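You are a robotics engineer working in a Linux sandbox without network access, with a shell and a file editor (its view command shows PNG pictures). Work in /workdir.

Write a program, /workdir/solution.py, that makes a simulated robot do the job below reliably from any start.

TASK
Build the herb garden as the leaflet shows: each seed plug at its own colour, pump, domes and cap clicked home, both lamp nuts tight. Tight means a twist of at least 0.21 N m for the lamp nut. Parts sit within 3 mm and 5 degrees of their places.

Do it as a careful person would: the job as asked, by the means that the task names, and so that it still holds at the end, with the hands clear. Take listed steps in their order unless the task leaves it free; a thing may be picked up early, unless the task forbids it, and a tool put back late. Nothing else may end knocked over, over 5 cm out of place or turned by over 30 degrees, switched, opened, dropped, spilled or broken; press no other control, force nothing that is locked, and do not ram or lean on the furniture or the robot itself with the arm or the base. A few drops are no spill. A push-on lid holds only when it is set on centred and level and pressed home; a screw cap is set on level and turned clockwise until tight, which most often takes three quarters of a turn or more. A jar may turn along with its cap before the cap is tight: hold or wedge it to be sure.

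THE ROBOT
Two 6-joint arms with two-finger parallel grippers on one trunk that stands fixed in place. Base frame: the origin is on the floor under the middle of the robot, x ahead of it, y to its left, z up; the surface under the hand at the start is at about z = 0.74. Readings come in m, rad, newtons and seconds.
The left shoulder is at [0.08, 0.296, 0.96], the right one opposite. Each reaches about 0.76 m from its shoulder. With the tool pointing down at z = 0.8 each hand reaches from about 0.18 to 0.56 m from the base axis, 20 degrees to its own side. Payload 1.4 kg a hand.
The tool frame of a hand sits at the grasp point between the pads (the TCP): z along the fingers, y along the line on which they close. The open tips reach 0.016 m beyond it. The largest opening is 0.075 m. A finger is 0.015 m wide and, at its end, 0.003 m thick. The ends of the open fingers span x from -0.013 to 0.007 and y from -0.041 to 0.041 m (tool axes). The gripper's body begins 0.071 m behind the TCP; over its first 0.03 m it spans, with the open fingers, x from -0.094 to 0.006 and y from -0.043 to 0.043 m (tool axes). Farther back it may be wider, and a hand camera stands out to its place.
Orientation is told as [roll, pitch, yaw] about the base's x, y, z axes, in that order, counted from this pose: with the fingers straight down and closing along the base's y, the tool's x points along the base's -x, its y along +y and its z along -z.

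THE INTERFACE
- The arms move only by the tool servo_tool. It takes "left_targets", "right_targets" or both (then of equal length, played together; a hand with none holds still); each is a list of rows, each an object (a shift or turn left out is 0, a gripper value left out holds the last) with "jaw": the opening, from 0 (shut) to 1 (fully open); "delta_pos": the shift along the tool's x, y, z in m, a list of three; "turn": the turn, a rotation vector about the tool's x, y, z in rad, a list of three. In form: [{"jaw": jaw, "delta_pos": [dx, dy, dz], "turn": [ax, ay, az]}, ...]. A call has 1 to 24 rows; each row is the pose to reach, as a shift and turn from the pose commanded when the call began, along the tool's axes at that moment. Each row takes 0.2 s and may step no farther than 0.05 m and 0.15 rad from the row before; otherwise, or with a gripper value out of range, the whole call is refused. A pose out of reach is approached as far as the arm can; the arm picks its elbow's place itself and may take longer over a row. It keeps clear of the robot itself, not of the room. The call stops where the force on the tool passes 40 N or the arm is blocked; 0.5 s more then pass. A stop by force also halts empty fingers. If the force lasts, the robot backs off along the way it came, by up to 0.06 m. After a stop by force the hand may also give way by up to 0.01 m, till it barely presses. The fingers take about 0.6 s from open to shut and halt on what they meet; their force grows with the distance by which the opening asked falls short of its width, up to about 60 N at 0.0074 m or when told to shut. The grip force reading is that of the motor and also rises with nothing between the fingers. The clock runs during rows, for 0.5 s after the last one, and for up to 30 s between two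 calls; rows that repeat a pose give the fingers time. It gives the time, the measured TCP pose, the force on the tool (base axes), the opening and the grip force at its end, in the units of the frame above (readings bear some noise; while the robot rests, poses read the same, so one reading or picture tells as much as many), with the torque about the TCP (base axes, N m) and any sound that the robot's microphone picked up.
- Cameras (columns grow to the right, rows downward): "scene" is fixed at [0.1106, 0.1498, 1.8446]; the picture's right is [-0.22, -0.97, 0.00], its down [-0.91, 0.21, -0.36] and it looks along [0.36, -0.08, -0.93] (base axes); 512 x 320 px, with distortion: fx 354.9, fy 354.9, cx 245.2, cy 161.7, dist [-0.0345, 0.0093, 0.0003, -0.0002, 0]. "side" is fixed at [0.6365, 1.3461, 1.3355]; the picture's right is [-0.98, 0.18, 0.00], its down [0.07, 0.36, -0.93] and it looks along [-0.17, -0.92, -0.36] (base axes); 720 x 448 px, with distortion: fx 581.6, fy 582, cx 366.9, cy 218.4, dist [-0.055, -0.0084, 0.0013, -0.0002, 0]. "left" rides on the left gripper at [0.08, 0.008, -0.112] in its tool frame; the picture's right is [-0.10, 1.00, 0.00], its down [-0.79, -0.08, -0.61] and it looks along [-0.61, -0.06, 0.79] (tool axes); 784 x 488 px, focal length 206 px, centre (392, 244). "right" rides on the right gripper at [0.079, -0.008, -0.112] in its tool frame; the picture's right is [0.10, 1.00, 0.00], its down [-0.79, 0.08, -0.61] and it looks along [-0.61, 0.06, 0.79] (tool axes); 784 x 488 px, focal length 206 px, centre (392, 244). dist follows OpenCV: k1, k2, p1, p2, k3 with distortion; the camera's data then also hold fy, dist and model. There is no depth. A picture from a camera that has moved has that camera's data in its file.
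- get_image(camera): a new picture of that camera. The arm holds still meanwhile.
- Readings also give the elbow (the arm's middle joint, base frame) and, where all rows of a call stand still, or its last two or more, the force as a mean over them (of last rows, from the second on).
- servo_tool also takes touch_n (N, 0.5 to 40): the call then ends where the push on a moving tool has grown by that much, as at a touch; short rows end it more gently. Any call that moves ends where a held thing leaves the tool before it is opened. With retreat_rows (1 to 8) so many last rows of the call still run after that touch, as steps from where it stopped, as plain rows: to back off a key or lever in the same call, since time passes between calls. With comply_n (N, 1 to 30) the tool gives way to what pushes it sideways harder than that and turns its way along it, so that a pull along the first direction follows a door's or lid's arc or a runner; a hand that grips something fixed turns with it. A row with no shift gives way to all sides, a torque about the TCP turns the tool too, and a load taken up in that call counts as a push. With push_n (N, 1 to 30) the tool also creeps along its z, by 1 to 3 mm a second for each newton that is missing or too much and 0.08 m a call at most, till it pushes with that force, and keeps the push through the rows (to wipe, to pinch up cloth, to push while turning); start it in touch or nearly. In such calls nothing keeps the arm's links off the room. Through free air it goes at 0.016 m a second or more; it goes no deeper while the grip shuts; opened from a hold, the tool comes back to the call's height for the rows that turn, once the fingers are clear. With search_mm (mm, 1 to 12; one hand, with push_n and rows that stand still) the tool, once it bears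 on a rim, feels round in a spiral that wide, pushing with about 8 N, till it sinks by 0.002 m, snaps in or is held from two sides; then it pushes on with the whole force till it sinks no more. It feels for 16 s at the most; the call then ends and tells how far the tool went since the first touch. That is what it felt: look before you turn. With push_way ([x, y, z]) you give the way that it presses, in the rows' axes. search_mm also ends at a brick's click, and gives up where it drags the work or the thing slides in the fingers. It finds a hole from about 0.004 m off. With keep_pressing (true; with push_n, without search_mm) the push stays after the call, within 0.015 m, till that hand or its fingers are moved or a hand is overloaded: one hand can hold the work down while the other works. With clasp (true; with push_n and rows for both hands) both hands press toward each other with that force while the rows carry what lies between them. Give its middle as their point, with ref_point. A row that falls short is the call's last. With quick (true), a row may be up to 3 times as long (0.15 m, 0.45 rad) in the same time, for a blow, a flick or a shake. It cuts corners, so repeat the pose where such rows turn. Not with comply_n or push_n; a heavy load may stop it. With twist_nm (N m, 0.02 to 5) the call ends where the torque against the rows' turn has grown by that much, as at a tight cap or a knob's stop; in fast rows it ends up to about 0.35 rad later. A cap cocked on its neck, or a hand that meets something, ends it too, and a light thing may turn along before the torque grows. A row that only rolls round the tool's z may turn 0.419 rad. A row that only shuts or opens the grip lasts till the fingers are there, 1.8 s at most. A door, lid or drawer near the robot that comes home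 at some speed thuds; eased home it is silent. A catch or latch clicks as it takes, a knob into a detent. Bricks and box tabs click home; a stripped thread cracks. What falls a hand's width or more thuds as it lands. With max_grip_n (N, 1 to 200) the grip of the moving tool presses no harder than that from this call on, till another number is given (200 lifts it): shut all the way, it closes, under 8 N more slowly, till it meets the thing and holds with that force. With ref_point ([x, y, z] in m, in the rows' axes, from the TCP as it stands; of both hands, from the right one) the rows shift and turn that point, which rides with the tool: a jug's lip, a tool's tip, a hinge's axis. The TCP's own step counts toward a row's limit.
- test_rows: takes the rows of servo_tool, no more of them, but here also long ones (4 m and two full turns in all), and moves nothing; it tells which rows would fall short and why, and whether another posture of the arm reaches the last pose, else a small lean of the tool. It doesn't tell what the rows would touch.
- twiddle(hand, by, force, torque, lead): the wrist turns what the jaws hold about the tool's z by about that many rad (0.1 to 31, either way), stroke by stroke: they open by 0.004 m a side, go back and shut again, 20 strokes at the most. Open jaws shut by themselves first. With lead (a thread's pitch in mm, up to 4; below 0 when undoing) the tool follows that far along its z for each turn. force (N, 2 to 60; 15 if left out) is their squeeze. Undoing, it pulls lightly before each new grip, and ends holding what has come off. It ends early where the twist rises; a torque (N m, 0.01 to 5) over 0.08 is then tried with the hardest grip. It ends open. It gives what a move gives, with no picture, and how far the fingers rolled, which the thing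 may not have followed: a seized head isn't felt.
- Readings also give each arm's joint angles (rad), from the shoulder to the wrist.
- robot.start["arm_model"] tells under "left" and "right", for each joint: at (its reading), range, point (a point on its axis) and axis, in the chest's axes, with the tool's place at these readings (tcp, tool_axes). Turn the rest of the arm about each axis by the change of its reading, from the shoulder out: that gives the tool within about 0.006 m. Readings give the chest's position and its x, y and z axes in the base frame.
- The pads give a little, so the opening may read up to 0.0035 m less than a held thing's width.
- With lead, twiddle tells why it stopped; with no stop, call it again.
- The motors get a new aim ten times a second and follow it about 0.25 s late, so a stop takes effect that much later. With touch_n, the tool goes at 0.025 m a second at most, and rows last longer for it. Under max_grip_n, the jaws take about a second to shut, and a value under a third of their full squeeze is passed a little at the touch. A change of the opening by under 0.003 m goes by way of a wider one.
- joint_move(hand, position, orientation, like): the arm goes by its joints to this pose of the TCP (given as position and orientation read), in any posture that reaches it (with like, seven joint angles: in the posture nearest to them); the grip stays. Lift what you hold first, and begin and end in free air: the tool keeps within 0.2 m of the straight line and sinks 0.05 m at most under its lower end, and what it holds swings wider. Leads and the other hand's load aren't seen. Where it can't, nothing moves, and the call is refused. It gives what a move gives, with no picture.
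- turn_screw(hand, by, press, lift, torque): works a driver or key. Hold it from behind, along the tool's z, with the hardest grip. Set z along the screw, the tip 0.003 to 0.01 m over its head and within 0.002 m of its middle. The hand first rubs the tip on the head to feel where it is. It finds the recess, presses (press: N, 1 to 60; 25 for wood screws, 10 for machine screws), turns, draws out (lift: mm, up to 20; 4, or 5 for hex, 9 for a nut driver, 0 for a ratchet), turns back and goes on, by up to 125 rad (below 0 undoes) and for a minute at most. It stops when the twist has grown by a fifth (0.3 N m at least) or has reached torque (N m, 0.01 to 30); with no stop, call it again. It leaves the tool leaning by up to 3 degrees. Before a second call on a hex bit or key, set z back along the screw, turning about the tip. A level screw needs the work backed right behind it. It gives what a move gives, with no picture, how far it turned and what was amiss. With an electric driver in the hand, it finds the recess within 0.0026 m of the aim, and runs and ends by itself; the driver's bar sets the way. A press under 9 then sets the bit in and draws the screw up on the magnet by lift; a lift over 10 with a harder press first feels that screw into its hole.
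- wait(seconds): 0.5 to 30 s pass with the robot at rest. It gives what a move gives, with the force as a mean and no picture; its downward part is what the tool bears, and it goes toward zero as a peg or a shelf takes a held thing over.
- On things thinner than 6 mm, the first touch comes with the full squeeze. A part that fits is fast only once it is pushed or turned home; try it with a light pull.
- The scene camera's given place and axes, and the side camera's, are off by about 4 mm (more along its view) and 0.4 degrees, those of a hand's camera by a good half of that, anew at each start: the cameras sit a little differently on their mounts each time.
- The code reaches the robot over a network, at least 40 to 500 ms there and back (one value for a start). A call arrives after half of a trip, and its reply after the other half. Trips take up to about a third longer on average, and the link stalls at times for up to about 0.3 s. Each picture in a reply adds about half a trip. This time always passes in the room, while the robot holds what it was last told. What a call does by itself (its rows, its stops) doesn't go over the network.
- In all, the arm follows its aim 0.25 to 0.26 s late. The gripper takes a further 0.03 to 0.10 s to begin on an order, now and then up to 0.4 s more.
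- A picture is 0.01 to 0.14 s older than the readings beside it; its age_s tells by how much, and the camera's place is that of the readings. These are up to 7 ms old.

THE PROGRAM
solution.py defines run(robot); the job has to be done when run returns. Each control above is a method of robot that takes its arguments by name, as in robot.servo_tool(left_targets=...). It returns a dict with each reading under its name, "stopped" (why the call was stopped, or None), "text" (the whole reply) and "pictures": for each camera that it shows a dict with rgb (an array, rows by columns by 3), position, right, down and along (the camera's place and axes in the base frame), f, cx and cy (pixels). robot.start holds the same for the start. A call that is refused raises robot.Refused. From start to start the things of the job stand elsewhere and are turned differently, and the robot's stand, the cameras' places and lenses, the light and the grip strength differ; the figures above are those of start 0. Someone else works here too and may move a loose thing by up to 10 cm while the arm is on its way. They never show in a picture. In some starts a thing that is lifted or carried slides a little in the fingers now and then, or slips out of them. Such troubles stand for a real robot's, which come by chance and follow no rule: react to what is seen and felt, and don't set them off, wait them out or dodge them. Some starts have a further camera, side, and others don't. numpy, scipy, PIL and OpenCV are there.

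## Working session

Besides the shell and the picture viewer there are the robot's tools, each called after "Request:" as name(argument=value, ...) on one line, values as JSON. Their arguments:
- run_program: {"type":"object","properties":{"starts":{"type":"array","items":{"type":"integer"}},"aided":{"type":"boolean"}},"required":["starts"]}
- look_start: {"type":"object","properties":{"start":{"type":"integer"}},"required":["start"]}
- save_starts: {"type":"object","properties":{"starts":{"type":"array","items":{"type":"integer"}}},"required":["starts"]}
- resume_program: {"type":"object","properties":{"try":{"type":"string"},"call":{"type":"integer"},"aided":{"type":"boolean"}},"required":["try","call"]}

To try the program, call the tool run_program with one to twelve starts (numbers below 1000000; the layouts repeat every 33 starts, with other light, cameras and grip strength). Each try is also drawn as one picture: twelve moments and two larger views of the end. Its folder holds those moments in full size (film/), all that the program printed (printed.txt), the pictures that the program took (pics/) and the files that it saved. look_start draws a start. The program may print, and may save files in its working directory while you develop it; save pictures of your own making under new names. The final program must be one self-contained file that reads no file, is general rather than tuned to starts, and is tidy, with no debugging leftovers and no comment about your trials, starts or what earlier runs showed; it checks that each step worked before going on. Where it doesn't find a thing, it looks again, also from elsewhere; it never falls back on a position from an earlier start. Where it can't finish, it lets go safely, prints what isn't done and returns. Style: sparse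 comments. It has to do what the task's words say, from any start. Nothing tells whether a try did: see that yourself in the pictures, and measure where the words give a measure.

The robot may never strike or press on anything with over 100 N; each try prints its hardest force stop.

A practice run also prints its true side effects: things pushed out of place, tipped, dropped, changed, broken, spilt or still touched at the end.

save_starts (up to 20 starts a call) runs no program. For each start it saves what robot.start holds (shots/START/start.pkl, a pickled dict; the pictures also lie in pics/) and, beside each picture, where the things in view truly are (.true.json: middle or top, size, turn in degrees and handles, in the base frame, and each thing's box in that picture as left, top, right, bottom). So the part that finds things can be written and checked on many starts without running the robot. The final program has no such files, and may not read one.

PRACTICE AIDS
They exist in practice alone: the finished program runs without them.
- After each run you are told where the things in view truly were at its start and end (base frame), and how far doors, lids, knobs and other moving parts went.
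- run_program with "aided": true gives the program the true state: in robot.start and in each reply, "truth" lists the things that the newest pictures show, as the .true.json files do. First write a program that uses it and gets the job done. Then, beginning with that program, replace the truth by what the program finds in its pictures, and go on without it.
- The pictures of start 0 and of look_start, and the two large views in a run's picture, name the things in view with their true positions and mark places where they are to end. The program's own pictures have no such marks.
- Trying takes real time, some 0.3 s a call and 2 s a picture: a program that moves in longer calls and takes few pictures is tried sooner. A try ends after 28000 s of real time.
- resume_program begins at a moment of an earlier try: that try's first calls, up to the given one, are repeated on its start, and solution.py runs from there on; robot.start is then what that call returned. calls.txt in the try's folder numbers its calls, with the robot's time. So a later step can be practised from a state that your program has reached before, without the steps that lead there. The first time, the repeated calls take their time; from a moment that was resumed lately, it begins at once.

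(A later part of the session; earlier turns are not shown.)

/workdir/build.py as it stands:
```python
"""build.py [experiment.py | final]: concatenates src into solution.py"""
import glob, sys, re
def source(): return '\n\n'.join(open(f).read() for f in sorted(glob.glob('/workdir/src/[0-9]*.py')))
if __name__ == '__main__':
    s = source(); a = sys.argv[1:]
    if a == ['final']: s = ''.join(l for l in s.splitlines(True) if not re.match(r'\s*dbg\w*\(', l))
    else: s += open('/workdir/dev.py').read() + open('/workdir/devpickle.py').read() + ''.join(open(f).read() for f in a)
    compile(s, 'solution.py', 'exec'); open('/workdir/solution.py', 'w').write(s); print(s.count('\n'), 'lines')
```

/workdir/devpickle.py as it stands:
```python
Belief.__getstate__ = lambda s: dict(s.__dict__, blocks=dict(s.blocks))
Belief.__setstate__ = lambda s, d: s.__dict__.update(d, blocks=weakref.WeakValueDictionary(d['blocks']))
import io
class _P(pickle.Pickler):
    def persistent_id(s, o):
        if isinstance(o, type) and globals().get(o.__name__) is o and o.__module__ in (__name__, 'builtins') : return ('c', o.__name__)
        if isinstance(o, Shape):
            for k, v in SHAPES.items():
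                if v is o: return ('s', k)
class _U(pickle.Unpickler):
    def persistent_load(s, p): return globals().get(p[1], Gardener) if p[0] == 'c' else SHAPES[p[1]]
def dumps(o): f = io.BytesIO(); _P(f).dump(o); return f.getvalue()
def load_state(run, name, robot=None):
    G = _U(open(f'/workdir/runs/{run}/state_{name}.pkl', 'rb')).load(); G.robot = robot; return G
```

```bash
cd /workdir && cat src/11_hands.py
```

```text
# ---------------------------------------------------------------- picking and placing

Aim = namedtuple('Aim', 'point mark turn')
# A rim on which a part can catch: its height over the seat, the play there, how far is past it and how far to push (mm).
Gate = namedtuple('Gate', 'height play bite depth', defaults=[2.5, 7.5])
HOPS = np.array([(0, 0), (0, 0), (1, 0), (-1, 0), (0, 1), (0, -1), (2, 0), (-2, 0), (0, 0), (1, 1), (-1, -1),
                 (1, -1), (-1, 1), (3, 0), (-3, 0)])
CLEAR = 7 * MM
CLICK = 16
NEARLY = (9 * MM, 14 * DEG)
# The deck's way in: row, the low corner's offsets (mm), tilt along and across (degrees), push along, across and down (N).
NESTING = np.array([(0, 7, 3, 3, 2.5, 5, 0, 0, 0), (3, 0, 3, 3, 2.5, 5, 2, 0, 0), (5, 0, 3, 3, 2.5, 5, 2, 0, 0),
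                    (9, 0, 3, 2.5, 0, 5, 2, 0, 0), (10, 0, 3, 2.5, 0, 5, 2, 0, 0), (12, 0, 0, 2.5, 0, 5, 0, 2, 0),
                    (14, 0, 0, 2, 0, 5, 0, 2, 0), (19, 0, 0, 0, 0, 0, 0, 2, 0), (20, 0, 0, 0, 0, 0, 0, 1.5, 4),
                    (22, 0, 0, 0, 0, 0, 0, 0, 4), (23, 0, 0, 0, 0, 0, 0, 0, 0)])


class Seat(Frame):
    """Where a part ends, what it passes on its way in, how far the hand may lean and how hard it pushes."""

    def __init__(self, anchor, kind, place, gates, lean, force=0):
        self.parent, self.local = anchor, pose(np.array(place) * MM)
        self.kind, self.gates, self.force = kind, gates, force
        self.overhead = gates[0].height * MM + 0.02
        self.leans = [angle for angle in LEANS + STEEP_LEANS if abs(angle) <= lean]

    def bears(self, thing, above=3.2 * MM, tilt=7 * DEG):
        off = inv(self.T) @ thing.T
        x, y, z = carry(off, thing.shape.centre) - thing.shape.centre
        turned = thing.kind in SYMMETRY and abs(wrap(yaw_of(off), SYMMETRY[thing.kind] * DEG)) > tilt
        dbg('  in seat', np.array([x, y, z]) / MM, off[:2, 2] / DEG)
        return np.hypot(x, y) < 3.2 * MM and z < above and tilt_of(off) < tilt * min(1, 0.05 / thing.shape.radius) and not turned

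    def take(self, thing):
        """Ties a part to the seat, with the little play that it has there."""
        off = inv(self.T) @ thing.T
        shift = np.clip(off[:3, 3], -0.6 * MM, 0.6 * MM) * (1, 1, 0)
        thing.parent, thing.local = self.parent, self.local @ pose(shift, rz(yaw_of(off)))
        sway = 1 if thing.kind == 'post' else 0.2
        thing.forget(thing.shape.millimetre * (0.4, 0.4, 0.15, sway, sway, 0.4))


class Handler(Planner):
    """Picks parts up, sets them down and fits them."""

    def confirm(self, arm, *things):
        for thing, match in zip(things, self.look(arm, *things)):
            if thing.denied(match):
                raise Mishap(f'the {thing.kind} is not where it should be')

    def approach(self, goals, level=1.5 * MM, upright=1.8 * MM, step=0.012):
        self.glide(goals, step)
        self.correct(goals, level, upright)

    def correct(self, goals, level, upright):
        """Nudges hands till they are near enough to their poses."""
        bias = dict.fromkeys(goals, 0)
        for attempt in range(5):
            misses = {arm: T[:3, 3] - arm.T[:3, 3] for arm, T in goals.items()}
            dbg('  approach', *[m / MM for m in misses.values()])
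            far = [arm for arm, miss in misses.items() if abs(miss[2]) > upright or norm(miss) > 0.009]
            near = [arm for arm, miss in misses.items() if norm(miss[:2]) > level]
            if attempt and min(miss[2] for miss in misses.values()) < -6 * MM:
                return
            if far:
                bias.update({arm: np.clip(bias[arm] + 0.5 * misses[arm][2], -0.005, 0.005) for arm in far})
                self.follow({arm: [arm.solve(raised(goals[arm], bias[arm] + rise)) for rise in (0.009, 0.01, 0.004, 0)]
                             for arm in far})
            elif near:
                self.trim({arm: goals[arm] for arm in near}, {arm: arm.T[:3, 3] for arm in near}, False)
            else:
                return

    def opening(self, thing, hold):
        """The opening that keeps the fingers midway between a part and its neighbours."""
        q, things, spare = hold.arm.solve(thing.T @ hold.G), self.obstacles(thing), SPARE
        while spare < 0.025 and clearance(arm_balls(hold.arm, q, hold.width + 2 * spare), things, 0) > MM:
            spare += 3 * MM
        return min(hold.width + spare, OPEN)

    def grasp(self, thing, *holds):
        """Closes one hand or both on a part."""
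        def goals(rise):
            return {hold.arm: raised(thing.T @ hold.G, rise) for hold in holds}

        world, rise, width = self.world, hover_height(thing.kind), holds[0].width
        arms, opening = list(goals(0)), min(self.opening(thing, hold) for hold in holds)
        self.go({arm: arm.solve(T) for arm, T in goals(rise).items()}, opening)
        thing.loosen(doubt((0.5, 0.5, 0), 0), np.eye(4))
        for arm in arms:
            match, = self.look(arm, thing)
            if thing.denied(match, 0.66 if thing.kind in SMALL and world.trust(thing.kind, thing.T) == 1 else SEEN):
                world.distrust(thing, max(0.5, match.support / 0.7))
                raise Mishap(f'the {thing.kind} is not where it was seen')
        things = self.obstacles(thing) if len(holds) == 1 else []
        if any(self.rate(arm, [T], width + SPARE - MM, 0, things, 0.002)[0] == np.inf for arm, T in goals(0.5 * MM).items()):
            raise Surprise(f'the {thing.kind} cannot be gripped as planned')
        leeway = np.clip((opening - width) / 2 - 4.5 * MM, 2.5 * MM, 4.5 * MM)
        self.correct(goals(rise), leeway, 6 * MM)
        self.approach(goals(0), *(3 * MM, 3 * MM, 0.006) * (len(holds) > 1))
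        self.shut(arms, GRIPS[thing.kind].force)
        dbg('gripped', thing.kind, [(arm.width - width) / MM for arm in arms], 'spare %.0f' % ((opening - width) / MM))
        if any(abs(arm.width - width + MM) > 4 * MM for arm in arms):
            self.jaws(arms, opening)
            world.distrust(thing, 0.9)
            raise Mishap(f'the fingers did not close on the {thing.kind}')

    def sunken(self, thing):
        """How far a part stands below the top of what is close around it."""
        balls = shape_balls(thing.T, thing.shape)
        tops = [carry(other.T, other.shape.corners)[:, 2].max() for other in self.obstacles(thing)
                if other.kind != 'leaflet' and clearance(balls, [other], 0) < 2 * MM]
        return max(tops + [TABLE]) - balls[:, 2].min()

    def pick(self, thing, hold):
        arm = hold.arm
        dbg('pick', thing.kind, arm.side, 'lean', hold.lean, 'cost %.1f' % hold.cost, thing.T[:3, 3])
        self.grasp(thing, hold)
        slid = difference(inv(thing.T) @ arm.T, hold.G) * (1, 0, 1, 0, 1, 0)
        thing.parent, thing.local, arm.held = arm, small(slid) @ inv(hold.G), thing
        thing.forget(0)
        thing.loosen(doubt((0.9, 0.4, 0.9), (0.7, 0.9, 1)), arm.T)
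        self.rise([arm], max(0.03, self.sunken(thing) + 0.012))
        self.unsettle(arm)
        self.confirm(arm, thing)
        dbg('  in hand', difference(hold.G, inv(thing.local)) / doubt(1, 1))

    def unsettle(self, arm):
        """Allows for a held part having shifted between the pads; a post can slide till they close on its stud."""
        thing = arm.held
        if not arm.laden:
            raise Mishap(f'the {thing.kind} has slipped out of the fingers')
        slid = SHOULDER + 7 * MM - carry(inv(thing.local), PAD)[2]
        if thing.kind == 'post' and arm.width < 0.01 and slid > 5 * MM:
            thing.local = thing.local @ pose(-slid * EZ)
            thing.loosen(doubt((2, 2, 4), 2))
        thing.loosen(doubt((0.8, 0.1, 0.8), (0.2, 0.8, 0.2)), arm.T)

    def release(self, arm):
        thing, arm.held = arm.held, None
        thing.attach(None)
        thing.loosen(doubt(1.5, 1.5 * min(1, 0.04 / thing.shape.radius)))
        self.jaws([arm], arm.width + SPARE)
        self.rise([arm], hover_height(thing.kind))

    def landed_early(self, arm, height):
        """Pictures hardly show that a post has slid lengthwise in the grip; where it lands does."""
        if arm.held.kind == 'post':
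            arm.held.local = inv(arm.T) @ raised(arm.held.T, -height)
            arm.held.loosen(doubt((1, 1, 1.5), 0))
        raise Mishap(f'the {arm.held.kind} met something on its way down')

    def lower(self, arm, T, gap, *tolerances):
        """Brings a held part down to a gap over the pose in which it touches."""
        self.approach({arm: raised(T, gap) @ inv(arm.held.local)}, *tolerances)
        height = (arm.held.T - T)[2, 3]
        if height > gap + 5.5 * MM:
            self.landed_early(arm, height)

    def best_spin(self, arm, T, rise):
        """Of the turns that leave a held part alike, the one that suits the arm best at this pose."""
        thing = arm.held
        spins = [pose(R=rz(angle * DEG)) for angle in range(0, 360, SYMMETRY.get(thing.kind, 10))]
        poses = [T @ spin @ inv(thing.local) for spin in spins]
        costs = self.rate(arm, poses, arm.width + SPARE - 3 * MM, rise - 5 * MM, self.obstacles(thing), 0.004)
        costs += [20 * abs(hand_pose[2, 1]) for hand_pose in poses]
        if costs.min() == np.inf:
            raise Mishap(f'the {thing.kind} cannot be brought there in this grip')
        return spins[costs.argmin()]

    def watch(self, arm, post):
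        """Brings a hand's camera to see from the side how the post hangs in the other hand."""
        x, y, _ = post.parent.T[:3, 1] * -np.sign(post.parent.T[1, 1] * arm.sign)
        camera = pose(-0.3 * EX, rz(23 * DEG * arm.sign) @ ry(-45 * DEG) @ DOWN) @ pose(-arm.camera.local[:3, 3])
        for turn in (34, 27, 40, 15, 0, -15, -30, -45):
            T = pose((*post.T[:2, 3], TABLE + 0.23), rz(np.arctan2(y, x) + turn * DEG * arm.sign)) @ camera
            if self.rate(arm, [T], 0.01, 0, self.obstacles(), 0.04)[0] < np.inf:
                dbg('  watch', turn)
                return self.follow({arm: self.route(arm, arm.solve(T), 0)}, 0.01)

    def regard(self, arm, *things):
        """Looks at things and at a held part; at a post also with the other hand."""
        self.confirm(arm, *things, arm.held)
        if arm.held.kind == 'post':
            self.unsettle(arm)
            self.look(self.other(arm), *things, arm.held)

    def convey(self, arm, T, *things):
        """Carries a held part to a pose and looks how it has borne the way."""
        self.go({arm: arm.solve(T @ inv(arm.held.local))})
        if arm.held.kind == 'post':
            self.watch(self.other(arm), arm.held)
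        self.unsettle(arm)
        self.regard(arm, *things)

    def set_down(self, arm, T):
        thing = arm.held
        T = T @ self.best_spin(arm, raised(T, 3 * MM), 0.03)
        dbg('set down', thing.kind, T[:3, 3])
        self.convey(arm, raised(T, 0.025))
        self.lower(arm, T, 0, 6 * MM, 1.8 * MM)
        if thing.kind == 'post':
            self.regard(arm)
            dbg('  standing', difference(T, thing.T) / doubt(1, 1))
            if tilt_of(inv(T) @ thing.T) > 3 * DEG > tilt_of(T):
                raise Mishap('the post would not stand')
        self.release(arm)
        self.confirm(arm, thing)
        self.world.ground(thing, carry(T, thing.shape.corners)[:, 2].min())

    def line_up(self, sight, play, hop=(0, 0)):
        """Puts held points where lowering the shoulders alone will bring them to their marks."""
        seen = tight = play < 1.2 * MM
        pushes = dict.fromkeys(self.arms, 0)
        for attempt in range(30):
            aims, goals, worst = sight(seen), {}, 0
            away = next(unit((aim.mark - arm.camera.T[:3, 3]) * (1, 1, 0)) for arm, aim in aims.items())
            for arm, (point, mark, turn) in aims.items():
                sinking = arm.levers(point)[:3, 1]
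                miss = mark - point - sinking * (mark - point)[2] / sinking[2]
                miss += 1.3 * play * (hop[0] * away + hop[1] * cross(EZ, away))
                pushes[arm] = miss + 0.5 * pushes[arm] * (miss * pushes[arm] > 0) * (len(aims) > 1)
                goals[arm] = pose(point + pushes[arm], rz(turn)) @ pose(-point) @ arm.T
                worst = max(worst, norm(miss) + abs(turn) * arm.held.shape.high[0])
                dbg('  line up', 'seen' * seen, miss[:2] / MM, 'turn %.2f tilt' % (turn / DEG), arm.held.T[2, :2] / DEG, 'height %.1f' % ((point - mark)[2] / MM))
            near = bool(worst < play * (1 + 0.05 * attempt * len(aims) ** 2))
            if self.clicked or near and (seen or not tight):
                return aims
            seen = near
            if not near and min((point - mark)[2] for point, mark, _ in aims.values()) < 2 * MM:
                self.dip(aims, -CLEAR)
            elif not near and len(goals) > 1:
                self.glide(goals)
            elif not near:
                turning = any(abs(aim.turn) * arm.held.shape.high[0] > play / 4 for arm, aim in aims.items())
                self.trim(goals, {arm: aim.point for arm, aim in aims.items()}, turning)
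        raise Mishap('a part cannot be lined up with its place')

    def dip(self, aims, depth):
        """Moves the shoulders till the held points should be this far under their marks. Tells how far they are."""
        ways, points = {}, {arm: carry(inv(arm.T), aim.point) for arm, aim in aims.items()}
        for arm, (point, mark, _) in aims.items():
            step = np.eye(6)[1] * (mark[2] - depth - point[2]) / arm.levers(point)[2, 1]
            ways[arm] = list(np.linspace(arm.q, arm.q + step, 4)[1:])
        self.follow(ways)
        return min(aim.mark[2] - carry(arm.T, points[arm])[2] for arm, aim in aims.items())

    def enter(self, sight, gate):
        """Lowers a held part past a rim; when it lands on the rim, lifts it and tries anew close by."""
        for hop in HOPS:
            aims = self.line_up(sight, gate.play * MM, hop)
            for depth in (7.5, gate.depth):
                sunk = self.dip(sight(False), depth * MM)
                dbg('  sunk %.1f' % (sunk / MM))
                if self.clicked or sunk > gate.bite * MM:
                    return
            if sunk < -4 * MM:
                self.landed_early(next(iter(aims)), -sunk)
            self.dip(sight(False), -CLEAR)
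            for arm in aims:
                self.unsettle(arm)
            sight(gate.play >= 1.2)
        raise Mishap('a part does not go into its place')

    def thread(self, arm, seat):
        """Brings a held part over its seat and down past the rims there. Returns its turn on the seat."""
        def sight(anew, height):
            if anew and thing.kind == 'dome':
                self.glance(arm, thing, seat.parent)  # What shows through a dome would mislead.
            elif anew:
                self.regard(arm, seat.parent)
            turn = wrap(yaw_of(seat.T @ spin) - yaw_of(thing.T)) * (thing.kind in SYMMETRY)
            return {arm: Aim(thing.T[:3, 3], carry(seat.T, EZ * height), turn)}

        thing = arm.held
        spin = self.best_spin(arm, raised(seat.T, 3 * MM), seat.overhead)
        self.convey(arm, raised(seat.T @ spin, seat.overhead), seat.parent)
        for gate in seat.gates:
            self.lower(arm, raised(seat.T @ spin, gate.height * MM), CLEAR, 9 * MM, 4 * MM, 0.006)
            self.enter(functools.partial(sight, height=gate.height * MM), gate)
        return spin

    def nest(self, arm, seat):
        """Lays the deck in with one corner first, and lets it down while it leans on the tank's end, then on its side."""
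        def tilted(x, y, height, along, across):
            R = ry(toward[0] * along * DEG) @ rx(-toward[1] * across * DEG)
            return seat.T @ corner @ pose((EZ - toward) * (x, y, height) * MM, R) @ inv(deck.local @ corner)

        deck, toward = arm.held, np.array([arm.sign * np.sign(seat.T[1, 0]), -np.sign(seat.T[0, 1]), 0])
        corner = pose(toward * deck.shape.high)
        self.go({arm: arm.solve(tilted(7, 3, 30, 2.5, 5))})
        for height in (16, 3):
            self.unsettle(arm)
            self.confirm(arm, seat.parent, deck)
            self.approach({arm: tilted(7, 3, height, 2.5, 5)}, 2.5 * MM, 2 * MM, 0.005)
            dbg('  corner', (inv(seat.T @ corner) @ deck.T @ corner)[:3, 3] * (toward + EZ) / MM, deck.T[2, :2] / DEG)
        rows = np.array([np.interp(np.arange(1, 25), NESTING[:, 0], column) for column in NESTING.T[1:]]).T
        way = [arm.solve(tilted(*row[:5])) for row in rows]
        pushes = rows[:, 5:] * (toward - EZ) @ seat.T[:3, :3].T
        self.play({arm: [aim + arm.pushing(q, push, seat.T[:3, 3]) - q for q, aim, push in zip(way, arm.lead(way), pushes)]})
        dbg('  nested', difference(seat.T, deck.T) / doubt(1, 1))
        seat.parent.loosen(doubt((2, 2, 0), (0, 0, 0.5)))
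        self.unsettle(arm)
        self.confirm(arm, seat.parent, deck)
        dbg('  in seat', difference(seat.T, deck.T) / doubt(1, 1))
        if carry(inv(seat.T) @ deck.T, deck.shape.solids[0].body.corners)[:, 2].max() > 0.01:
            raise Mishap('the deck lies on the rim of the tank')

    def press(self, arm, T, point, forces):
        """Goes straight to a pose and pushes down there through a point, harder each time till it clicks."""
        for force in forces:
            way = arm.line(T, 0.004)
            pushes = [arm.pushing(way[-1], -force * share * EZ, point) for share in (0.25, 0.5, 0.75, 1, 1, 1, 1, 0.6, 0.2)]
            self.play({arm: arm.lead(way) + pushes + way[-1:]})
            dbg('  pressed', force, difference(T, arm.T) / doubt(1, 1), self.clicked)
            if self.clicked:
                break
        self.world.the('tank').loosen(doubt((0.7, 0.7, 0), (0, 0, 0.2)))

    def tamp(self, arm, thing, seat):
        """Presses a part that has not clicked yet home with the fingertips."""
        self.confirm(arm, seat.parent, thing)
        T = pose(seat.T[:3, 3], rz(yaw_of(thing.T)))
        holds = self.holds(thing, T, (10, 20), [arm], rise=0.04)
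        if holds and seat.bears(thing, *NEARLY):
            top = max(solid.body.corners[:, 2].max() for solid in thing.shape.solids if solid.body.corners[:, 0].max() > 0.01)
            T = raised(T @ holds[0].G, top - GRIPS[thing.kind].tips * MM)
            self.approach({arm: raised(T, 0.016)}, 1.5 * MM, 3 * MM)
            self.jaws([arm], 0.016)
            self.press(arm, T, seat.T[:3, 3], (CLICK, 24, 32))
            self.rise([arm], 0.02)
        if not self.clicked:
            self.world.distrust(thing, 0.9)
            raise Mishap(f'the {thing.kind} did not click home')

    def insert(self, arm, seat):
        """Brings a held part all the way into its seat and lets go of it."""
        thing, spin = arm.held, np.eye(4)
        if thing.kind == 'deck':
            self.nest(arm, seat)
        else:
            spin = self.thread(arm, seat)
            T = seat.T @ spin @ inv(thing.local)
            if seat.force:
                self.press(arm, T, seat.T[:3, 3], [seat.force] + [24] * (seat.force == CLICK))
            else:
                self.glide({arm: raised(T, MM)}, 0.004)
        dbg('  down', (thing.T - seat.T)[:3, 3] / MM)
        if seat.force and not self.clicked and not seat.bears(thing, (1.5 if seat.force == CLICK else 3.2) * MM):
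            raise Mishap(f'the {thing.kind} does not go all the way down')
        self.release(arm)
        thing.parent, thing.local = seat.parent, seat.local @ spin
        thing.forget(0.7 * thing.shape.millimetre)
        thing.attach(None)

    def secure(self, arm, thing, seat):
        """Checks a part that lies in its seat, and presses it home if it still has to click."""
        if seat.force != CLICK:
            self.confirm(arm, seat.parent, thing)
            if not seat.bears(thing):
                raise Mishap(f'the {thing.kind} does not sit in its place')
        elif not self.clicked:
            self.tamp(arm, thing, seat)
        seat.take(thing)
```

```bash
cd /workdir && cat src/12_job.py
```

```text
# ---------------------------------------------------------------- the job

Step = namedtuple('Step', 'name kind action anchors arguments', defaults=[(), ()])
BAR_THICKNESS = 15.7 * MM
# The twist that the wrist reads on a tight nut: what is asked, the joints' friction and a margin.
TIGHT = 0.21 + 0.12 + 0.15
SLOPE = 2.7 * DEG
SWAY = doubt(0, (0.2, 0.2, 0))
SLANT, RUN_UP = 42 * DEG, 0.012


def leaflet():
    """The steps in their order; a fitted part's seat is given in mm on the part that an earlier step fitted."""
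    def fit(name, kind, anchor, *seat):
        return Step(name, kind, 'fit', [anchor], (kind, *seat))

    yield Step('tank within reach', 'tank', 'draw_tank')
    yield fit('pump', 'pump', 'tank within reach', (0, 0, 7.5), [Gate(62, 6), Gate(5.5, 0.7, 2.5, 11)], 20, CLICK)
    yield fit('deck', 'deck', 'tank within reach', (0, 0, 62), [Gate(20, 0.8)], 30)
    for herb, (_, x) in HERBS.items():
        yield fit(f'{herb} basket', 'basket', 'deck', (x, 0, -31.3), [Gate(35.8, 1.4)], 60)
    for herb in HERBS:
        yield fit(f'{herb} plug', herb, f'{herb} basket', (0, 0, 4.3), [Gate(44.7, 2.2), Gate(25.7, 1.3)], 70)
    for herb in HERBS:
        yield fit(f'{herb} dome', 'dome', f'{herb} basket', (0, 0, 39.8), [Gate(23.5, 2.5), Gate(9.1, 0.9)], 20, CLICK)
    yield fit('cap', 'cap', 'deck', (0, 0, 6.4), [Gate(16.4, 0.9)], 20, CLICK)
    for k, x in enumerate((-POST_X, POST_X), 1):
        yield fit(f'post {k}', 'post', 'tank within reach', (x, 0, 40), [Gate(29.4, 0.6)], 57, 6)
    yield Step('lamp bar', 'bar', 'mount_bar', ['post 1', 'post 2'])
    for k in (1, 2):
        yield fit(f'nut {k}', 'nut', f'post {k}', (0, 0, 171), [Gate(3.5, 0.9, -2)], 40)
    yield Step('nuts tight', 'nut', 'tighten', ['nut 1', 'nut 2'])


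def between(A, B, share):
    return A @ small(difference(A, B) * share)


class Gardener(Handler):
    """The steps of the leaflet."""

    def __init__(self, robot):
        super().__init__(robot)
        self.done = {}

    def ends(self, T):
        """For each arm, the sign of x at the end of a long part that is nearer to it."""
        return {arm: arm.sign * np.sign(T[1, 0]) for arm in self.arms}

    def workplace(self, tank):
        """The pose, straight ahead of which the way is free, in which both sockets are best reached."""
        fixed, options = self.obstacles(tank, *self.world.all(*SMALL)), []
        ahead = np.sign(tank.T[1, 0]) * 90
        for x, y, turn in itertools.product(np.arange(0.41, 0.56, 0.005), np.arange(-0.12, 0.17, 0.01), range(-9, 10, 3)):
            T = pose((x, y, TABLE), rz((ahead + turn) * DEG))
            far = max(norm((carry(T, EX * end * POST_X * MM) - shoulder(arm.side)[:3, 3])[:2])
                      for arm, end in self.ends(T).items())
            options.append((far + 0.001 * abs(turn), T))
        bar = self.world.all('bar')
        for _, T in sorted(options, key=lambda option: option[0]):
            balls = np.array([shape_balls(between(tank.T, T, share), tank.shape) for share in (0.35, 0.7, 1)])
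            if clearance(balls[-1] - (0.004, 0, 0, 0), bar, 0) > 0.029 and clearance(balls, fixed, 0).min() > 0.008:
                return T
        raise Mishap('there is no room to draw the tank nearer')

    def end_holds(self, thing, way, places, without):
        """A hold for each arm, at its end of a long part, that serves all along a way, or None."""
        chosen, things = [], self.obstacles(thing, *without)
        for arm, end in self.ends(thing.T).items():
            holds = [hold for x, y in places
                     for hold in self.holds(thing, thing.T, range(-40, 51, 10), [arm], (end * x, y, 0), 0, without)]
            costs = [self.rate(arm, [T @ hold.G for T in way], hold.width + SPARE, 0, things, 0.04).max()
                     + 0.2 * self.rate(arm, [thing.T @ hold.G], hold.width + 0.026, 0, [thing])[0] for hold in holds]
            if min(costs, default=np.inf) == np.inf:
                return None
            chosen.append(holds[np.argmin(costs)])
        dbg('end holds', [hold.lean for hold in chosen])
        return chosen

    def draw_tank(self):
        """Clears the way and draws the tank near enough to work on it with upright hands."""
        tank = self.world.the('tank')
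        goal = self.workplace(tank)
        way = [between(tank.T, goal, share) for share in np.linspace(0, 1, 16)]
        movable = [thing for thing in self.world.all(*SMALL)
                   if clearance(shape_balls(thing.T, thing.shape), [tank], 0) > 0.01 or self.any_holds(thing, thing.T)]
        holds = self.end_holds(tank, way + [raised(goal, 0.04)], [(0.1655, y) for y in (-0.025, 0, 0.025)], movable)
        if not holds:
            raise Mishap('the tank is out of reach')
        dbg('tank goal', goal[:3, 3], yaw_of(goal) / DEG, [h.lean for h in holds])
        balls = np.vstack([shape_balls(T, tank.shape) for T in way]
                          + [arm_balls(h.arm, h.arm.reach(T @ h.G), h.width + SPARE) for T in way for h in holds])
        nuts = dict(zip(sorted(self.world.all('nut'), key=lambda nut: -nut.T[1, 3]), self.ends(goal).items()))
        for thing in sorted(movable, key=lambda thing: -thing.shape.high[2]):
            kept = [goal] + [pose(-0.06 * EX) @ goal] * (thing in nuts)
            room = min(clearance(shape_balls(T, tank.shape), [thing], 0) for T in kept)
            if clearance(balls, [thing], 0) < 0.008 or room < (0.029 if thing in nuts else 0.015):
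                puts = []
                if thing in nuts:
                    arm, end = nuts[thing]
                    puts = self.holds(thing, goal @ pose((end * POST_X * MM, 0, 0.21)), LEANS[:4], [arm])
                self.park(thing, puts, [Posed(T, tank.shape) for T in way + kept])
        dbg_save(self, 'cleared')
        self.grasp(tank, *holds)
        grips = {arm: inv(tank.T) @ arm.T for arm in self.arms}
        self.follow({arm: [arm.solve(T @ G) for T in way] for arm, G in grips.items()})
        beyond = dict.fromkeys(grips, 0)
        for _ in range(3):
            misses = {arm: (carry(goal @ G, PAD) - carry(arm.T, PAD)) * (1, 1, 0) for arm, G in grips.items()}
            dbg('  dragged', *[miss / MM for miss in misses.values()])
            if max(map(norm, misses.values())) < 7 * MM:
                break
            beyond = {arm: np.clip(beyond[arm] + 0.8 * misses[arm], -0.04, 0.04) for arm in grips}
            self.follow({arm: list(np.linspace(arm.aim, arm.solve(pose(beyond[arm]) @ goal @ G), 5)[1:])
                         for arm, G in grips.items()})
        self.jaws(self.arms, holds[0].width + SPARE)
        tank.local = goal
        tank.forget(doubt((8, 5, 0.2), (0.05, 0.05, 2)))
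        self.rise(self.arms, 0.04)
        for arm in self.arms:
            self.confirm(arm, tank)
        self.world.changed |= len(movable) < len(self.world.all(*SMALL))
        dbg('tank', difference(goal, tank.T) / doubt(1, 1))
        return tank

    def mount_bar(self, *posts):
        """Lays the bar over one stud and then the other, with a hand at each of its holes."""
        def seat():
            a, b = (carry(post.T, EZ * SHOULDER) for post in posts)
            return pose((a + b) / 2, rz(yaw + wrap(np.arctan2(b[1] - a[1], b[0] - a[0]) - yaw, np.pi)))

        def over(height, slope=0.0):
            T = raised(seat(), height)
            return pose(T[:3, 3], rx(slope) @ ry(-tilt * (0.3 + 0.7 * height / 0.04)) @ T[:3, :3])

        def poses(T):
            return {arm: T @ inv(local) for arm, local in in_hand.items()}

        def bring(way):
            self.follow({arm: [arm.solve(poses(T)[arm]) for T in way] for arm in self.arms})

        def aim(arm):
            hole = carry(arm.T @ in_hand[arm], EX * self.ends(origin)[arm] * POST_X * MM)
            return Aim(hole, carry(own[arm].T, EZ * own[arm].shape.high[2]), 0)

        def sight(arm, anew=True):
            bar.parent, bar.local = arm, in_hand[arm]
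            if anew:
                bar.forget(0)
                bar.loosen(doubt((1.5, 0.4, 1.5), (1, 1.5, 1)), arm.T)
                own[arm].loosen(SWAY)
                self.confirm(arm, own[arm], bar)
                in_hand[arm] = bar.local
            near, far = aim(arm), aim(self.other(arm))
            far.mark[1:] = (far.point + near.mark - near.point)[1], near.mark[2] + SLOPE * (far.point - near.point)[1]
            return {arm: near, self.other(arm): far}

        own = {self.nearer(post.T): post for post in posts}
        bar = self.world.the('bar')
        self.world.ground(bar, self.world.floor_under(bar.T, bar.shape, bar))
        origin, yaw = bar.T, yaw_of(bar.T)
        for spans, tilt in itertools.product([(0.155, 0.17), (0.11, 0.13)], np.array([0, 3, 6, 9, 13]) * DEG):
            before = raised(between(origin, over(0.04), 0.3), 0.7 * (over(0.04) - origin)[2, 3])
            way = [between(A, B, share) for A, B in ((origin, before), (before, over(0.04)))
                   for share in np.linspace(0.1, 1, 10)]
            places = [(span, np.clip(0.26 - origin[0, 3], 0, 0.004) * origin[0, 1]) for span in spans]
            holds = self.end_holds(bar, way + [over(0.04, SLOPE), over(0)], places, self.world.all('tank', 'deck'))
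            if holds:
                break
        else:
            raise Mishap('the bar cannot be lifted over the posts')
        dbg('tilt', tilt / DEG, [hold.G[:2, 3] for hold in holds])
        self.grasp(bar, *holds)
        in_hand = {hold.arm: inv(pose(-hold.G[1, 3] * EY) @ hold.G) for hold in holds}
        self.left.held = self.right.held = bar
        try:
            for part in (way[:2], way[2:10], way[10:]):
                bring(part)
                for arm in self.arms:
                    sight(arm)
            self.glide(poses(over(0.04, SLOPE)))
            for arm in (self.right, self.left):
                self.enter(functools.partial(sight, arm), Gate(25, 1.1))
            self.glide(poses(over(-MM)), 0.004)
            studs = [(aim.mark - aim.point)[2] for aim in (sight(arm)[arm] for arm in self.arms)]
            dbg('studs', np.array(studs) / MM)
            if min(studs) < BAR_THICKNESS + 4 * MM:
                raise Mishap('the bar does not come down onto the posts')
        except Mishap:
            self.play({arm: [arm.q] for arm in self.arms})
            reached = np.argmin([norm((poses(T)[self.left] - self.left.T)[:3, 3]) for T in way])
            self.glide(poses(way[reached]), 0.006)
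            bring(way[reached::-1] + [origin])
            raise
        self.left.held = self.right.held = None
        bar.parent, bar.local = posts[0].parent, inv(posts[0].parent.T) @ seat()
        bar.forget(doubt((0.8, 0.8, 0.15), (0.5, 0.05, 0.25)))
        self.jaws(self.arms, holds[0].width + SPARE)
        self.rise(self.arms, 0.035)
        for arm in self.arms:
            self.look(arm, bar)
        dbg('bar', difference(seat(), bar.T) / doubt(1, 1))
        return bar

    def gap_under(self, arm, nut):
        """Looks how high a nut on its stud stands over the bar."""
        bar = self.world.the('bar')
        bar.loosen(doubt((0.5, 0.5, 0), (0.2, 0, 0.2)))
        nut.parent.loosen(SWAY)
        nut.loosen(doubt((0.2, 0.2, 0.8), 0))
        self.confirm(arm, bar, nut)
        x, y, z = (inv(bar.T) @ nut.T)[:3, 3]
        dbg('  nut at', np.array([abs(x) - POST_X * MM, y, z - BAR_THICKNESS]) / MM, 'tilt', (inv(bar.T) @ nut.T)[:2, 2] / DEG)
        return z - BAR_THICKNESS

    def start_nut(self, arm, seat):
        """Sets a nut on its stud, turns it into the thread and tries it with a light pull."""
        nut, bar = arm.held, self.world.the('bar')
        self.thread(arm, seat)
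        axis, way = pose(nut.T[:3, 3]), [arm.q]
        for k in range(1, 20):
            T = raised(axis @ pose(R=rz(-0.1 * k)) @ inv(axis) @ arm.T, -2 * MM)
            if arm.reach(raised(T, 0.02), 0.04) is None or arm.reach(T) is None:
                break
            way.append(arm.solve(T))
        self.play({arm: arm.lead(way + way[-1:])})
        down = arm.T
        dbg('  first stroke', len(way), arm.twist, (nut.T - seat.T)[:3, 3] / MM)
        self.play({arm: arm.lead(arm.line(raised(down, CLEAR), 0.002))})
        covariance = np.diag(doubt((1.5, 1.5, 3), (1, 1, 0.4)) ** 2)
        seen = fit([self.picture(arm)], raised(bar.T, 2 * MM), bar.shape, covariance, self.world.scene(bar))
        gap = (inv(seen.T) @ nut.T)[2, 3] - BAR_THICKNESS
        dbg('  pulled', (arm.T - down)[:3, 3] / MM, 'gap %.1f' % (gap / MM), seen.support, difference(bar.T, seen.T) / doubt(1, 1))
        if gap > 11 * MM or not arm.laden:
            raise Mishap('the nut has not caught its thread')
        self.press(arm, down, axis[:3, 3], [6])
        self.release(arm)

    def swing(self, arm, nut):
        """The grips on a nut along the longest clockwise turn that an arm can give it."""
        things, runs = self.obstacles(nut, *self.world.all('bar', 'post')), []
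        for lean in (15, 25, 35):
            grips = [grasp_pose('nut', lean, azimuth) for azimuth in range(175, -180, -7)]
            costs = self.rate(arm, [pose(nut.T[:3, 3]) @ G for G in grips], 0.055, 0.03, things)
            runs += [[G for G, _ in run] for free, run in itertools.groupby(zip(grips, costs < np.inf), lambda e: e[1])
                     if free]
        best = max(runs, key=lambda run: min(len(run), 26), default=[])[:26]
        if len(best) < 6:
            raise Mishap('there is no room to turn the nut')
        return best

    def stroke(self, nuts, swings):
        """Grips nuts, turns them till they resist and swings the open hands back. Tells the twist that each took at first."""
        poses = {arm: [pose(nut.T[:3, 3]) @ G for G in swings[arm]] for arm, nut in nuts.items()}
        self.approach({arm: way[0] for arm, way in poses.items()}, 2 * MM, 2 * MM)
        self.shut(nuts, 50)
        if min(arm.width for arm in nuts) < 0.024:
            raise Mishap('the fingers did not close on the nut')
        ways = {arm: [arm.solve(raised(T, -0.5 * MM)) for T in way] for arm, way in poses.items()}
        self.play({arm: arm.lead(way[:2]) for arm, way in ways.items()})
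        twists = {arm: arm.twist for arm in nuts}
        loose = {arm: arm.lead(way[2:]) for arm, way in ways.items() if twists[arm] < TIGHT}
        if loose:
            self.play(loose, twist_nm=float(np.clip(0.4 - max(twists[arm] for arm in loose), 0.08, 0.25)))
        dbg('  stroke', [(arm.side[0], twists[arm], arm.twist, round(arm.width / MM, 1)) for arm in nuts])
        self.jaws(nuts, 0.055)
        backs = {arm: way[np.argmax([T[:3, 1] @ arm.T[:3, 1] for T in way])::-2] + way[:1] for arm, way in poses.items()}
        self.follow({arm: [arm.solve(raised(T, 5 * MM)) for T in way] for arm, way in backs.items()}, quick=True)
        return twists

    def tighten(self, *nuts):
        """Turns both nuts, stroke by stroke, till they bear on the bar and take the twist that is asked."""
        loose = {self.nearer(nut.T): nut for nut in nuts}
        swings = {arm: self.swing(arm, nut) for arm, nut in loose.items()}
        self.go({arm: arm.solve(raised(pose(nut.T[:3, 3]) @ swings[arm][0], 0.025)) for arm, nut in loose.items()}, 0.055)
        for _ in range(10 + 400 // min(map(len, swings.values()))):
            gaps = {arm: self.gap_under(arm, nut) for arm, nut in loose.items()}
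            for arm, twist in self.stroke(loose, swings).items():
                if twist >= TIGHT and gaps[arm] > 3 * MM:
                    raise Mishap('a nut jams before it reaches the bar')
                if twist >= TIGHT:
                    del loose[arm]
                    self.rise([arm], 0.03)
            if not loose:
                return nuts[0]
        raise Mishap('a nut does not get tight')

    def nearer(self, T):
        """The arm on whose side of the tank a pose lies."""
        return self.left if T[1, 3] > self.world.the('tank').T[1, 3] else self.right

    def deliver(self, put, arm, place):
        """Puts a held part somewhere, and tries again as long as it stays in the hand."""
        for tries_left in (2, 1, 0):
            try:
                return put(arm, place)
            except Mishap as mishap:
                dbg('MISHAP in hand', mishap)
                self.play({arm: [arm.q]})
                if not (tries_left and arm.laden):
                    raise
                self.rise([arm], max(0.02, self.sunken(arm.held) + 0.012))
                arm.held.loosen(doubt((3, 0.3, 3), (1, 6, 1)), arm.T)
                self.confirm(arm, arm.held)

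    def park(self, thing, puts, reserved):
        """Moves a part clear of the reserved poses."""
        hold, T = self.plan(thing, puts, reserved)
        self.pick(thing, hold)
        self.deliver(self.set_down, hold.arm, T)

    def raking(self, arm, thing):
        """A slanting post's pose before a stroke, and the stroke: toward the arm, or first aside if that way is barred."""
        def room(aside):
            shifts = np.array([(0, aside / 2, 0), (0, aside, 0), (-0.03, aside, 0), (-0.06, aside, 0)]) @ R.T
            balls = np.vstack([shape_balls(pose(shift) @ thing.T, thing.shape) for shift in shifts])
            return min(clearance(balls, self.obstacles(thing, arm.held), 0), 0.006) - 0.01 * abs(aside)

        x, y, _ = thing.middle - shoulder(arm.side)[:3, 3]
        R = rz(np.arctan2(y, x))
        axes, aside = pose((*thing.middle[:2], TABLE), R), max(0.012 * np.arange(-8, 9), key=room)
        x, y, z = carry(inv(axes) @ thing.T, thing.shape.points).T
        if aside:
            foot, shift = (0.008, -np.sign(aside) * (y.max() + 0.008 + RUN_UP), 0.014), EY * np.clip(1.3 * aside, -0.03, 0.03)
        else:
            foot, shift = ((x + z * np.tan(SLANT)).max() - 0.004 + RUN_UP, 0, 0.018), -0.04 * EX
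        return axes @ pose(foot, ry(-SLANT)), R @ shift

    def rake(self, arm, thing):
        """Draws a part that is out of reach nearer with a post from the holder, and puts the post back."""
        puts = [(post, self.holds(post, self.raking(arm, thing)[0], [30], [arm], rise=0.04))
                for post in self.world.all('post') if post.parent and post not in self.done.values()]
        pairs = [(pair, post) for post, holds in puts if (pair := matching('post', self.any_holds(post, post.T), holds))]
        if not pairs:
            return
        (_, hold, _), post = min(pairs, key=lambda entry: entry[0][0])
        holder = self.world.the('holder')
        seat = Seat(holder, 'post', (inv(holder.T) @ post.T)[:3, 3] / MM, [Gate(21, 1.1)], 57)
        self.pick(post, hold)
        grip = self.best_spin(arm, self.raking(arm, thing)[0], 0.04)
        self.go({arm: arm.solve(raised(self.raking(arm, thing)[0], 0.04) @ grip @ inv(post.local))})
        for _ in range(8):
            self.unsettle(arm)
            self.confirm(arm, thing, post)
            dbg('  now', thing.T[:3, 3], thing.T[:2, 2])
            start, shift = self.raking(arm, thing)
            if self.any_holds(thing, pose(0.03 * start[:3, 0] * (1, 1, 0)) @ thing.T, post):
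                break
            T = start @ grip @ inv(post.local)
            self.glide({arm: raised(T, 0.04)})
            self.approach({arm: T}, 3 * MM, 3 * MM)
            dbg('  raking', shift / MM, (post.T - start)[:3, 3] / MM, arm.q)
            self.glide({arm: pose(shift + RUN_UP * unit(shift)) @ T}, 0.004)
            dbg('  raked', (post.T - start)[:3, 3] / MM)
            self.glide({arm: pose(shift + 0.008 * EZ) @ T})
            self.rise([arm], 0.032)
            thing.local = pose(shift) @ thing.T
            thing.loosen(doubt((5, 5, 0), 0), np.eye(4))
        self.deliver(self.insert, arm, seat)
        self.secure(arm, post, seat)

    def free(self, thing):
        """Moves the loose parts away that keep the hands from a part, or draws it nearer."""
        balls = shape_balls(thing.T, thing.shape)
        for other in sorted(self.world.all(*SMALL), key=lambda other: clearance(balls, [other], 0)):
            if other is not thing and not other.parent and clearance(balls, [other], 0) < 0.025:
                if not self.any_holds(thing, thing.T) and self.any_holds(other, other.T):
                    self.park(other, [], [thing])
        far = {arm: norm((thing.middle - shoulder(arm.side)[:3, 3])[:2]) for arm in self.arms}
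        if min(far.values()) > 0.66 and not self.any_holds(thing, thing.T):
            self.rake(min(far, key=far.get), thing)

    def fit(self, anchor, kind, *place):
        """Fetches a part, regripping it on the way if need be, and fits it."""
        seat = self.world.expected = Seat(anchor, kind, *place)
        loose = [thing for thing in self.world.all(kind) if thing not in self.done.values()]
        if not loose:
            raise Mishap(f'no {kind} is to be found')
        thing = min(loose, key=lambda thing: norm(thing.middle - seat.T[:3, 3]) / self.world.trust(kind, thing.T) ** 3)
        for _ in range(7):
            puts = self.holds(thing, seat.T, seat.leans, [self.nearer(seat.T)] * (kind in ('post', 'nut')), rise=seat.overhead)
            puts = [put for put in puts if kind != 'post' or put.azimuth % 180 == 90]
            if not puts:
                raise Mishap(f'the place of the {kind} cannot be reached')
            if seat.bears(thing, *NEARLY * (seat.force == CLICK)) and self.world.trust(kind, thing.T) == 1:
                arm = puts[0].arm
                self.go({arm: arm.solve(raised(seat.T @ puts[0].G, hover_height(kind)))}, puts[0].width + SPARE)
                break
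            self.free(thing)
            hold, T = self.plan(thing, puts)
            arm = hold.arm
            self.pick(thing, hold)
            if T is None:
                self.deliver(self.start_nut if kind == 'nut' else self.insert, arm, seat)
                break
            self.deliver(self.set_down, arm, T)
        else:
            raise Mishap(f'no grip on the {kind} serves to fit it')
        self.secure(arm, thing, seat)
        self.world.expected, self.clicked = None, False
        return thing

    def let_go(self):
        """Sets down what the hands still hold, opens them and lifts them clear."""
        self.play({arm: [arm.q] for arm in self.arms})
        for arm in self.arms:
            thing = arm.held
            if arm.laden and thing.kind != 'bar':
                with contextlib.suppress(Mishap):
                    self.rise([arm], max(0.02, self.sunken(thing) + 0.012))
                for place in itertools.islice(self.spots(thing, [arm], []), 6):
                    with contextlib.suppress(Mishap):
                        if arm.laden:
                            self.set_down(arm, pose(place) @ resting(thing.kind, levelled(thing.kind, thing.T)[:3, :3]))
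            if arm.held:
                self.world.lose(arm.held)
                arm.held = None
        shut = [arm for arm in self.arms if arm.shut]
        if shut:
            self.jaws(shut, max(arm.width for arm in shut) + SPARE)
        with contextlib.suppress(Mishap):
            self.rise(self.arms, 0.06)

    def left_to_do(self):
        things = self.world.things if self.world else []
        return [step for step in leaflet() if self.done.get(step.name) not in things]

    def build(self):
        """Works through the leaflet; after a mishap it lets go, looks round again and takes the step anew."""
        failures, surprises = Counter(), 0
        while self.left_to_do():
            step = self.left_to_do()[0]
            try:
                if not self.world:
                    self.survey()
                    dbg_save(self, 'survey')
                elif self.world.changed:
                    known = list(self.world.things)
                    self.resurvey(step.kind)
                    for thing in self.world.all('post', *SMALL):
                        if thing not in known and not thing.parent:
                            self.inspect(thing)
                else:
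                    self.done[step.name] = getattr(self, step.action)(*map(self.done.get, step.anchors), *step.arguments)
                    self.left.troubles, self.right.troubles, surprises = [], [], 0
                    dbg_save(self, step.name)
            except Mishap as mishap:
                dbg('MISHAP', step.name, mishap)
                surprises += isinstance(mishap, Surprise)
                if isinstance(mishap, Surprise) and surprises % 4:
                    continue
                failures[step.name] += 1
                for arm in self.arms:
                    arm.troubles.append(arm.q)
                    arm.drag[:] = arm.FRICTION
                self.let_go()
                if failures[step.name] > 8:
                    raise
                if self.world:
                    self.world.changed = True


def run(robot):
    gardener = Gardener(robot)
    try:
        gardener.build()
    except (Mishap, robot.Refused) as mishap:
        print(f'Stopped: {mishap}. Not done:', ', '.join(step.name for step in gardener.left_to_do()))
    with contextlib.suppress(Mishap, robot.Refused):
        if gardener.left.shut or gardener.right.shut:
            gardener.let_go()
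        gardener.withdraw(gardener.arms)
```

```bash
cd /workdir && python build.py final && awk 'length>120{print FILENAME": "FNR": "length}' solution.py | wc -l && for f in src/*.py; do grep -vE '^\s*dbg\w*\(' $f | awk -v f=$f 'length>120{print substr(f,5,2)": "$0}'; done; python -m pyflakes --version 2>&1 | head -1; python -m pycodestyle --version 2>&1 | head -1; cat ed.py; cat dev.py | head -80
```

```text
2690 lines
28
05:         return strength, offsets[2:-2] + np.clip((after - before) / (np.abs(4 * here - 2 * before - 2 * after) + 1e-6), -1, 1)
07:         sigma, base = np.minimum(doubt(2, (1, 1, 4 * (kind in SYMMETRY))), 1.2 * shape.millimetre), views[0].arm.model.base
07:                 free = (c for c in slices.candidates(kind, resting(kind, R), TABLE + height) if self.has_room(c[1], shape))
07:         return max(HERBS, key=lambda herb: likeness(views, T, SHAPES[herb], self.scene(*without), SHAPES[herb].solids[1:]))
09:                 yield rise + 8 * inward, [q] + [lifted(q, 0.01, inward)] * (inward > 0) + [lifted(q, rise, inward)] * (rise > 0)
09:         for (_, out), (_, back) in sorted(itertools.product(escapes(arm.q), escapes(goal)), key=lambda p: p[0][0] + p[1][0]):
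10:             yield 0, width * MM, [raised(grasp_pose(kind, lean, azimuth), higher) for lean in (10, 25, 44, 50, 55, 60, 70)]
10:             for (k, above, _), gap, room in zip(usable, clearance(balls, things, TABLE - MM), clearance(body, things, 0)):
10:             costs = self.rate(arm, [T @ G for _, _, G in grips], width * MM + SPARE, max(rise, hover_height(kind)), things)
10:             room = np.minimum(room, norm(level, axis=1) + (other.shape is SHAPES['bar']) * (places[:, 2] > TABLE + 0.01))
10:                 costs[clearance(np.array([shape_balls(raised(T, 0.01), thing.shape) for T in poses]), things, 0) < 9 * MM] = np.inf
11: # A rim on which a part can catch: its height over the seat, the play there, how far is past it and how far to push (mm).
11: # The deck's way in: row, the low corner's offsets (mm), tilt along and across (degrees), push along, across and down (N).
11:         return np.hypot(x, y) < 3.2 * MM and z < above and tilt_of(off) < tilt * min(1, 0.05 / thing.shape.radius) and not turned
11:         if any(self.rate(arm, [T], width + SPARE - MM, 0, things, 0.002)[0] == np.inf for arm, T in goals(0.5 * MM).items()):
11:         """Lays the deck in with one corner first, and lets it down while it leans on the tank's end, then on its side."""
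11:         self.play({arm: [aim + arm.pushing(q, push, seat.T[:3, 3]) - q for q, aim, push in zip(way, arm.lead(way), pushes)]})
11:             pushes = [arm.pushing(way[-1], -force * share * EZ, point) for share in (0.25, 0.5, 0.75, 1, 1, 1, 1, 0.6, 0.2)]
11:             top = max(solid.body.corners[:, 2].max() for solid in thing.shape.solids if solid.body.corners[:, 0].max() > 0.01)
12:         for x, y, turn in itertools.product(np.arange(0.41, 0.56, 0.005), np.arange(-0.12, 0.17, 0.01), range(-9, 10, 3)):
12:         """Grips nuts, turns them till they resist and swings the open hands back. Tells the twist that each took at first."""
12:         backs = {arm: way[np.argmax([T[:3, 1] @ arm.T[:3, 1] for T in way])::-2] + way[:1] for arm, way in poses.items()}
12:         self.go({arm: arm.solve(raised(pose(nut.T[:3, 3]) @ swings[arm][0], 0.025)) for arm, nut in loose.items()}, 0.055)
12:         """A slanting post's pose before a stroke, and the stroke: toward the arm, or first aside if that way is barred."""
12:             foot, shift = (0.008, -np.sign(aside) * (y.max() + 0.008 + RUN_UP), 0.014), EY * np.clip(1.3 * aside, -0.03, 0.03)
12:         pairs = [(pair, post) for post, holds in puts if (pair := matching('post', self.any_holds(post, post.T), holds))]
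12:             puts = self.holds(thing, seat.T, seat.leans, [self.nearer(seat.T)] * (kind in ('post', 'nut')), rise=seat.overhead)
12:                     self.done[step.name] = getattr(self, step.action)(*map(self.done.get, step.anchors), *step.arguments)
python3.13: No module named pyflakes
python3.13: No module named pycodestyle
def sub(f, a, b):
    import glob
    f = glob.glob(f'/workdir/src/{f}*')[0] if f[0].isdigit() else f
    s = open(f).read(); assert s.count(a) == 1, (f, a, s.count(a)); open(f, 'w').write(s.replace(a, b))
def between(f, a, b, new):
    """replaces from the start of a up to (not including) b; b=None: to the end"""
    import glob
    f = glob.glob(f'/workdir/src/{f}*')[0] if f[0].isdigit() else f
    s = open(f).read(); assert s.count(a) == 1, (f, a, s.count(a)); i = s.index(a); j = s.index(b, i + 1) if b else len(s)
    open(f, 'w').write(s[:i] + new + s[j:])


# ---- development harness
import pickle, time, sys, traceback
np.set_printoptions(precision=3, suppress=True, linewidth=170)
class Recorder:
    def __init__(s, robot):
        s._r = robot; s.start = robot.start; s.Refused = robot.Refused; s._f = open('log.pkl', 'wb'); s.n = 0; s.t = 0
        s._put('start', {}, robot.start)
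    def _put(s, name, kw, r):
        r = dict(r); r['pictures'] = {k: {a: b for a, b in v.items() if a != 'rgb'} for k, v in (r.get('pictures') or {}).items()}
        s.t = r.get('time_s', s.t)
        pickle.dump((name, kw, r), s._f); s._f.flush()
    def __getattr__(s, name):
        f = getattr(s._r, name)
        def call(**kw):
            if s.t > _CAP: raise RuntimeError('sim time cap')
            r = f(**kw); s.n += 1; s._put(name, kw, r); return r
        return call
_REC = None
_CAP = 2600
_DBG = None
def dbg(*a):
    global _DBG
    if _DBG is None: _DBG = open('dbg.txt', 'w')
    print('[%d %.0fs]' % (_REC.n, _REC.t) if _REC else '', *a, file=_DBG, flush=True)
def dbg2(*a): pass
def dbg_reply(r):
    extra = [l for l in r['text'].splitlines() if not l.startswith(('time_s', 'left_', 'right_', 'chest', 'left joints', 'right joints', 'stops so far'))]
    if extra: dbg('    >>', ' | '.join(extra)[:300])
def dbg_route(slack, n):
    if slack < 0 or n > 25: dbg("tight route", slack, n)
def dbg_trim(arm, step): pass
_MARKS = []
def dbg_mark(mark, match): _MARKS.append((mark, match))
def dbg_view(G, view, things, matches):
    marks, matches = [m[0] for m in _MARKS[-4:]], [m[1] for m in _MARKS[-4:]] + matches; _MARKS.clear()
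    dbg('    look', view.arm.side[0], *['%s %.2f/%d/%d' % (t.kind.upper() if t in things else t.kind[:4], m.support, m.amount, m.surprise) for t, m in zip(marks + list(things), matches)])
    pickle.dump((_REC.n, view.arm.side, view.T, view.posture.T, view.arm.width, view.arm.balance, [(t.kind, t.T, t in things) for t in G.world.things]), _VIEWS); _VIEWS.flush()
def dbg_tour(G, views): dbg('TOUR missing', [k for k in KINDS if G.world.missing(k)])
def dbg_save(G, name):
    robot, G.robot = G.robot, None
    open(f'state_{name}.pkl', 'wb').write(dumps(G)); G.robot = robot; dbg('SAVED', name)
_run = globals().get('run')
def run(robot):
    global _REC, _VIEWS
    _VIEWS = open('views.pkl', 'wb')
    _REC = Recorder(robot)
    try: (globals().get('main') or _run)(_REC)
    except Exception: dbg(traceback.format_exc()); print(traceback.format_exc()[-150:])
    dbg('cpu', time.process_time())
```

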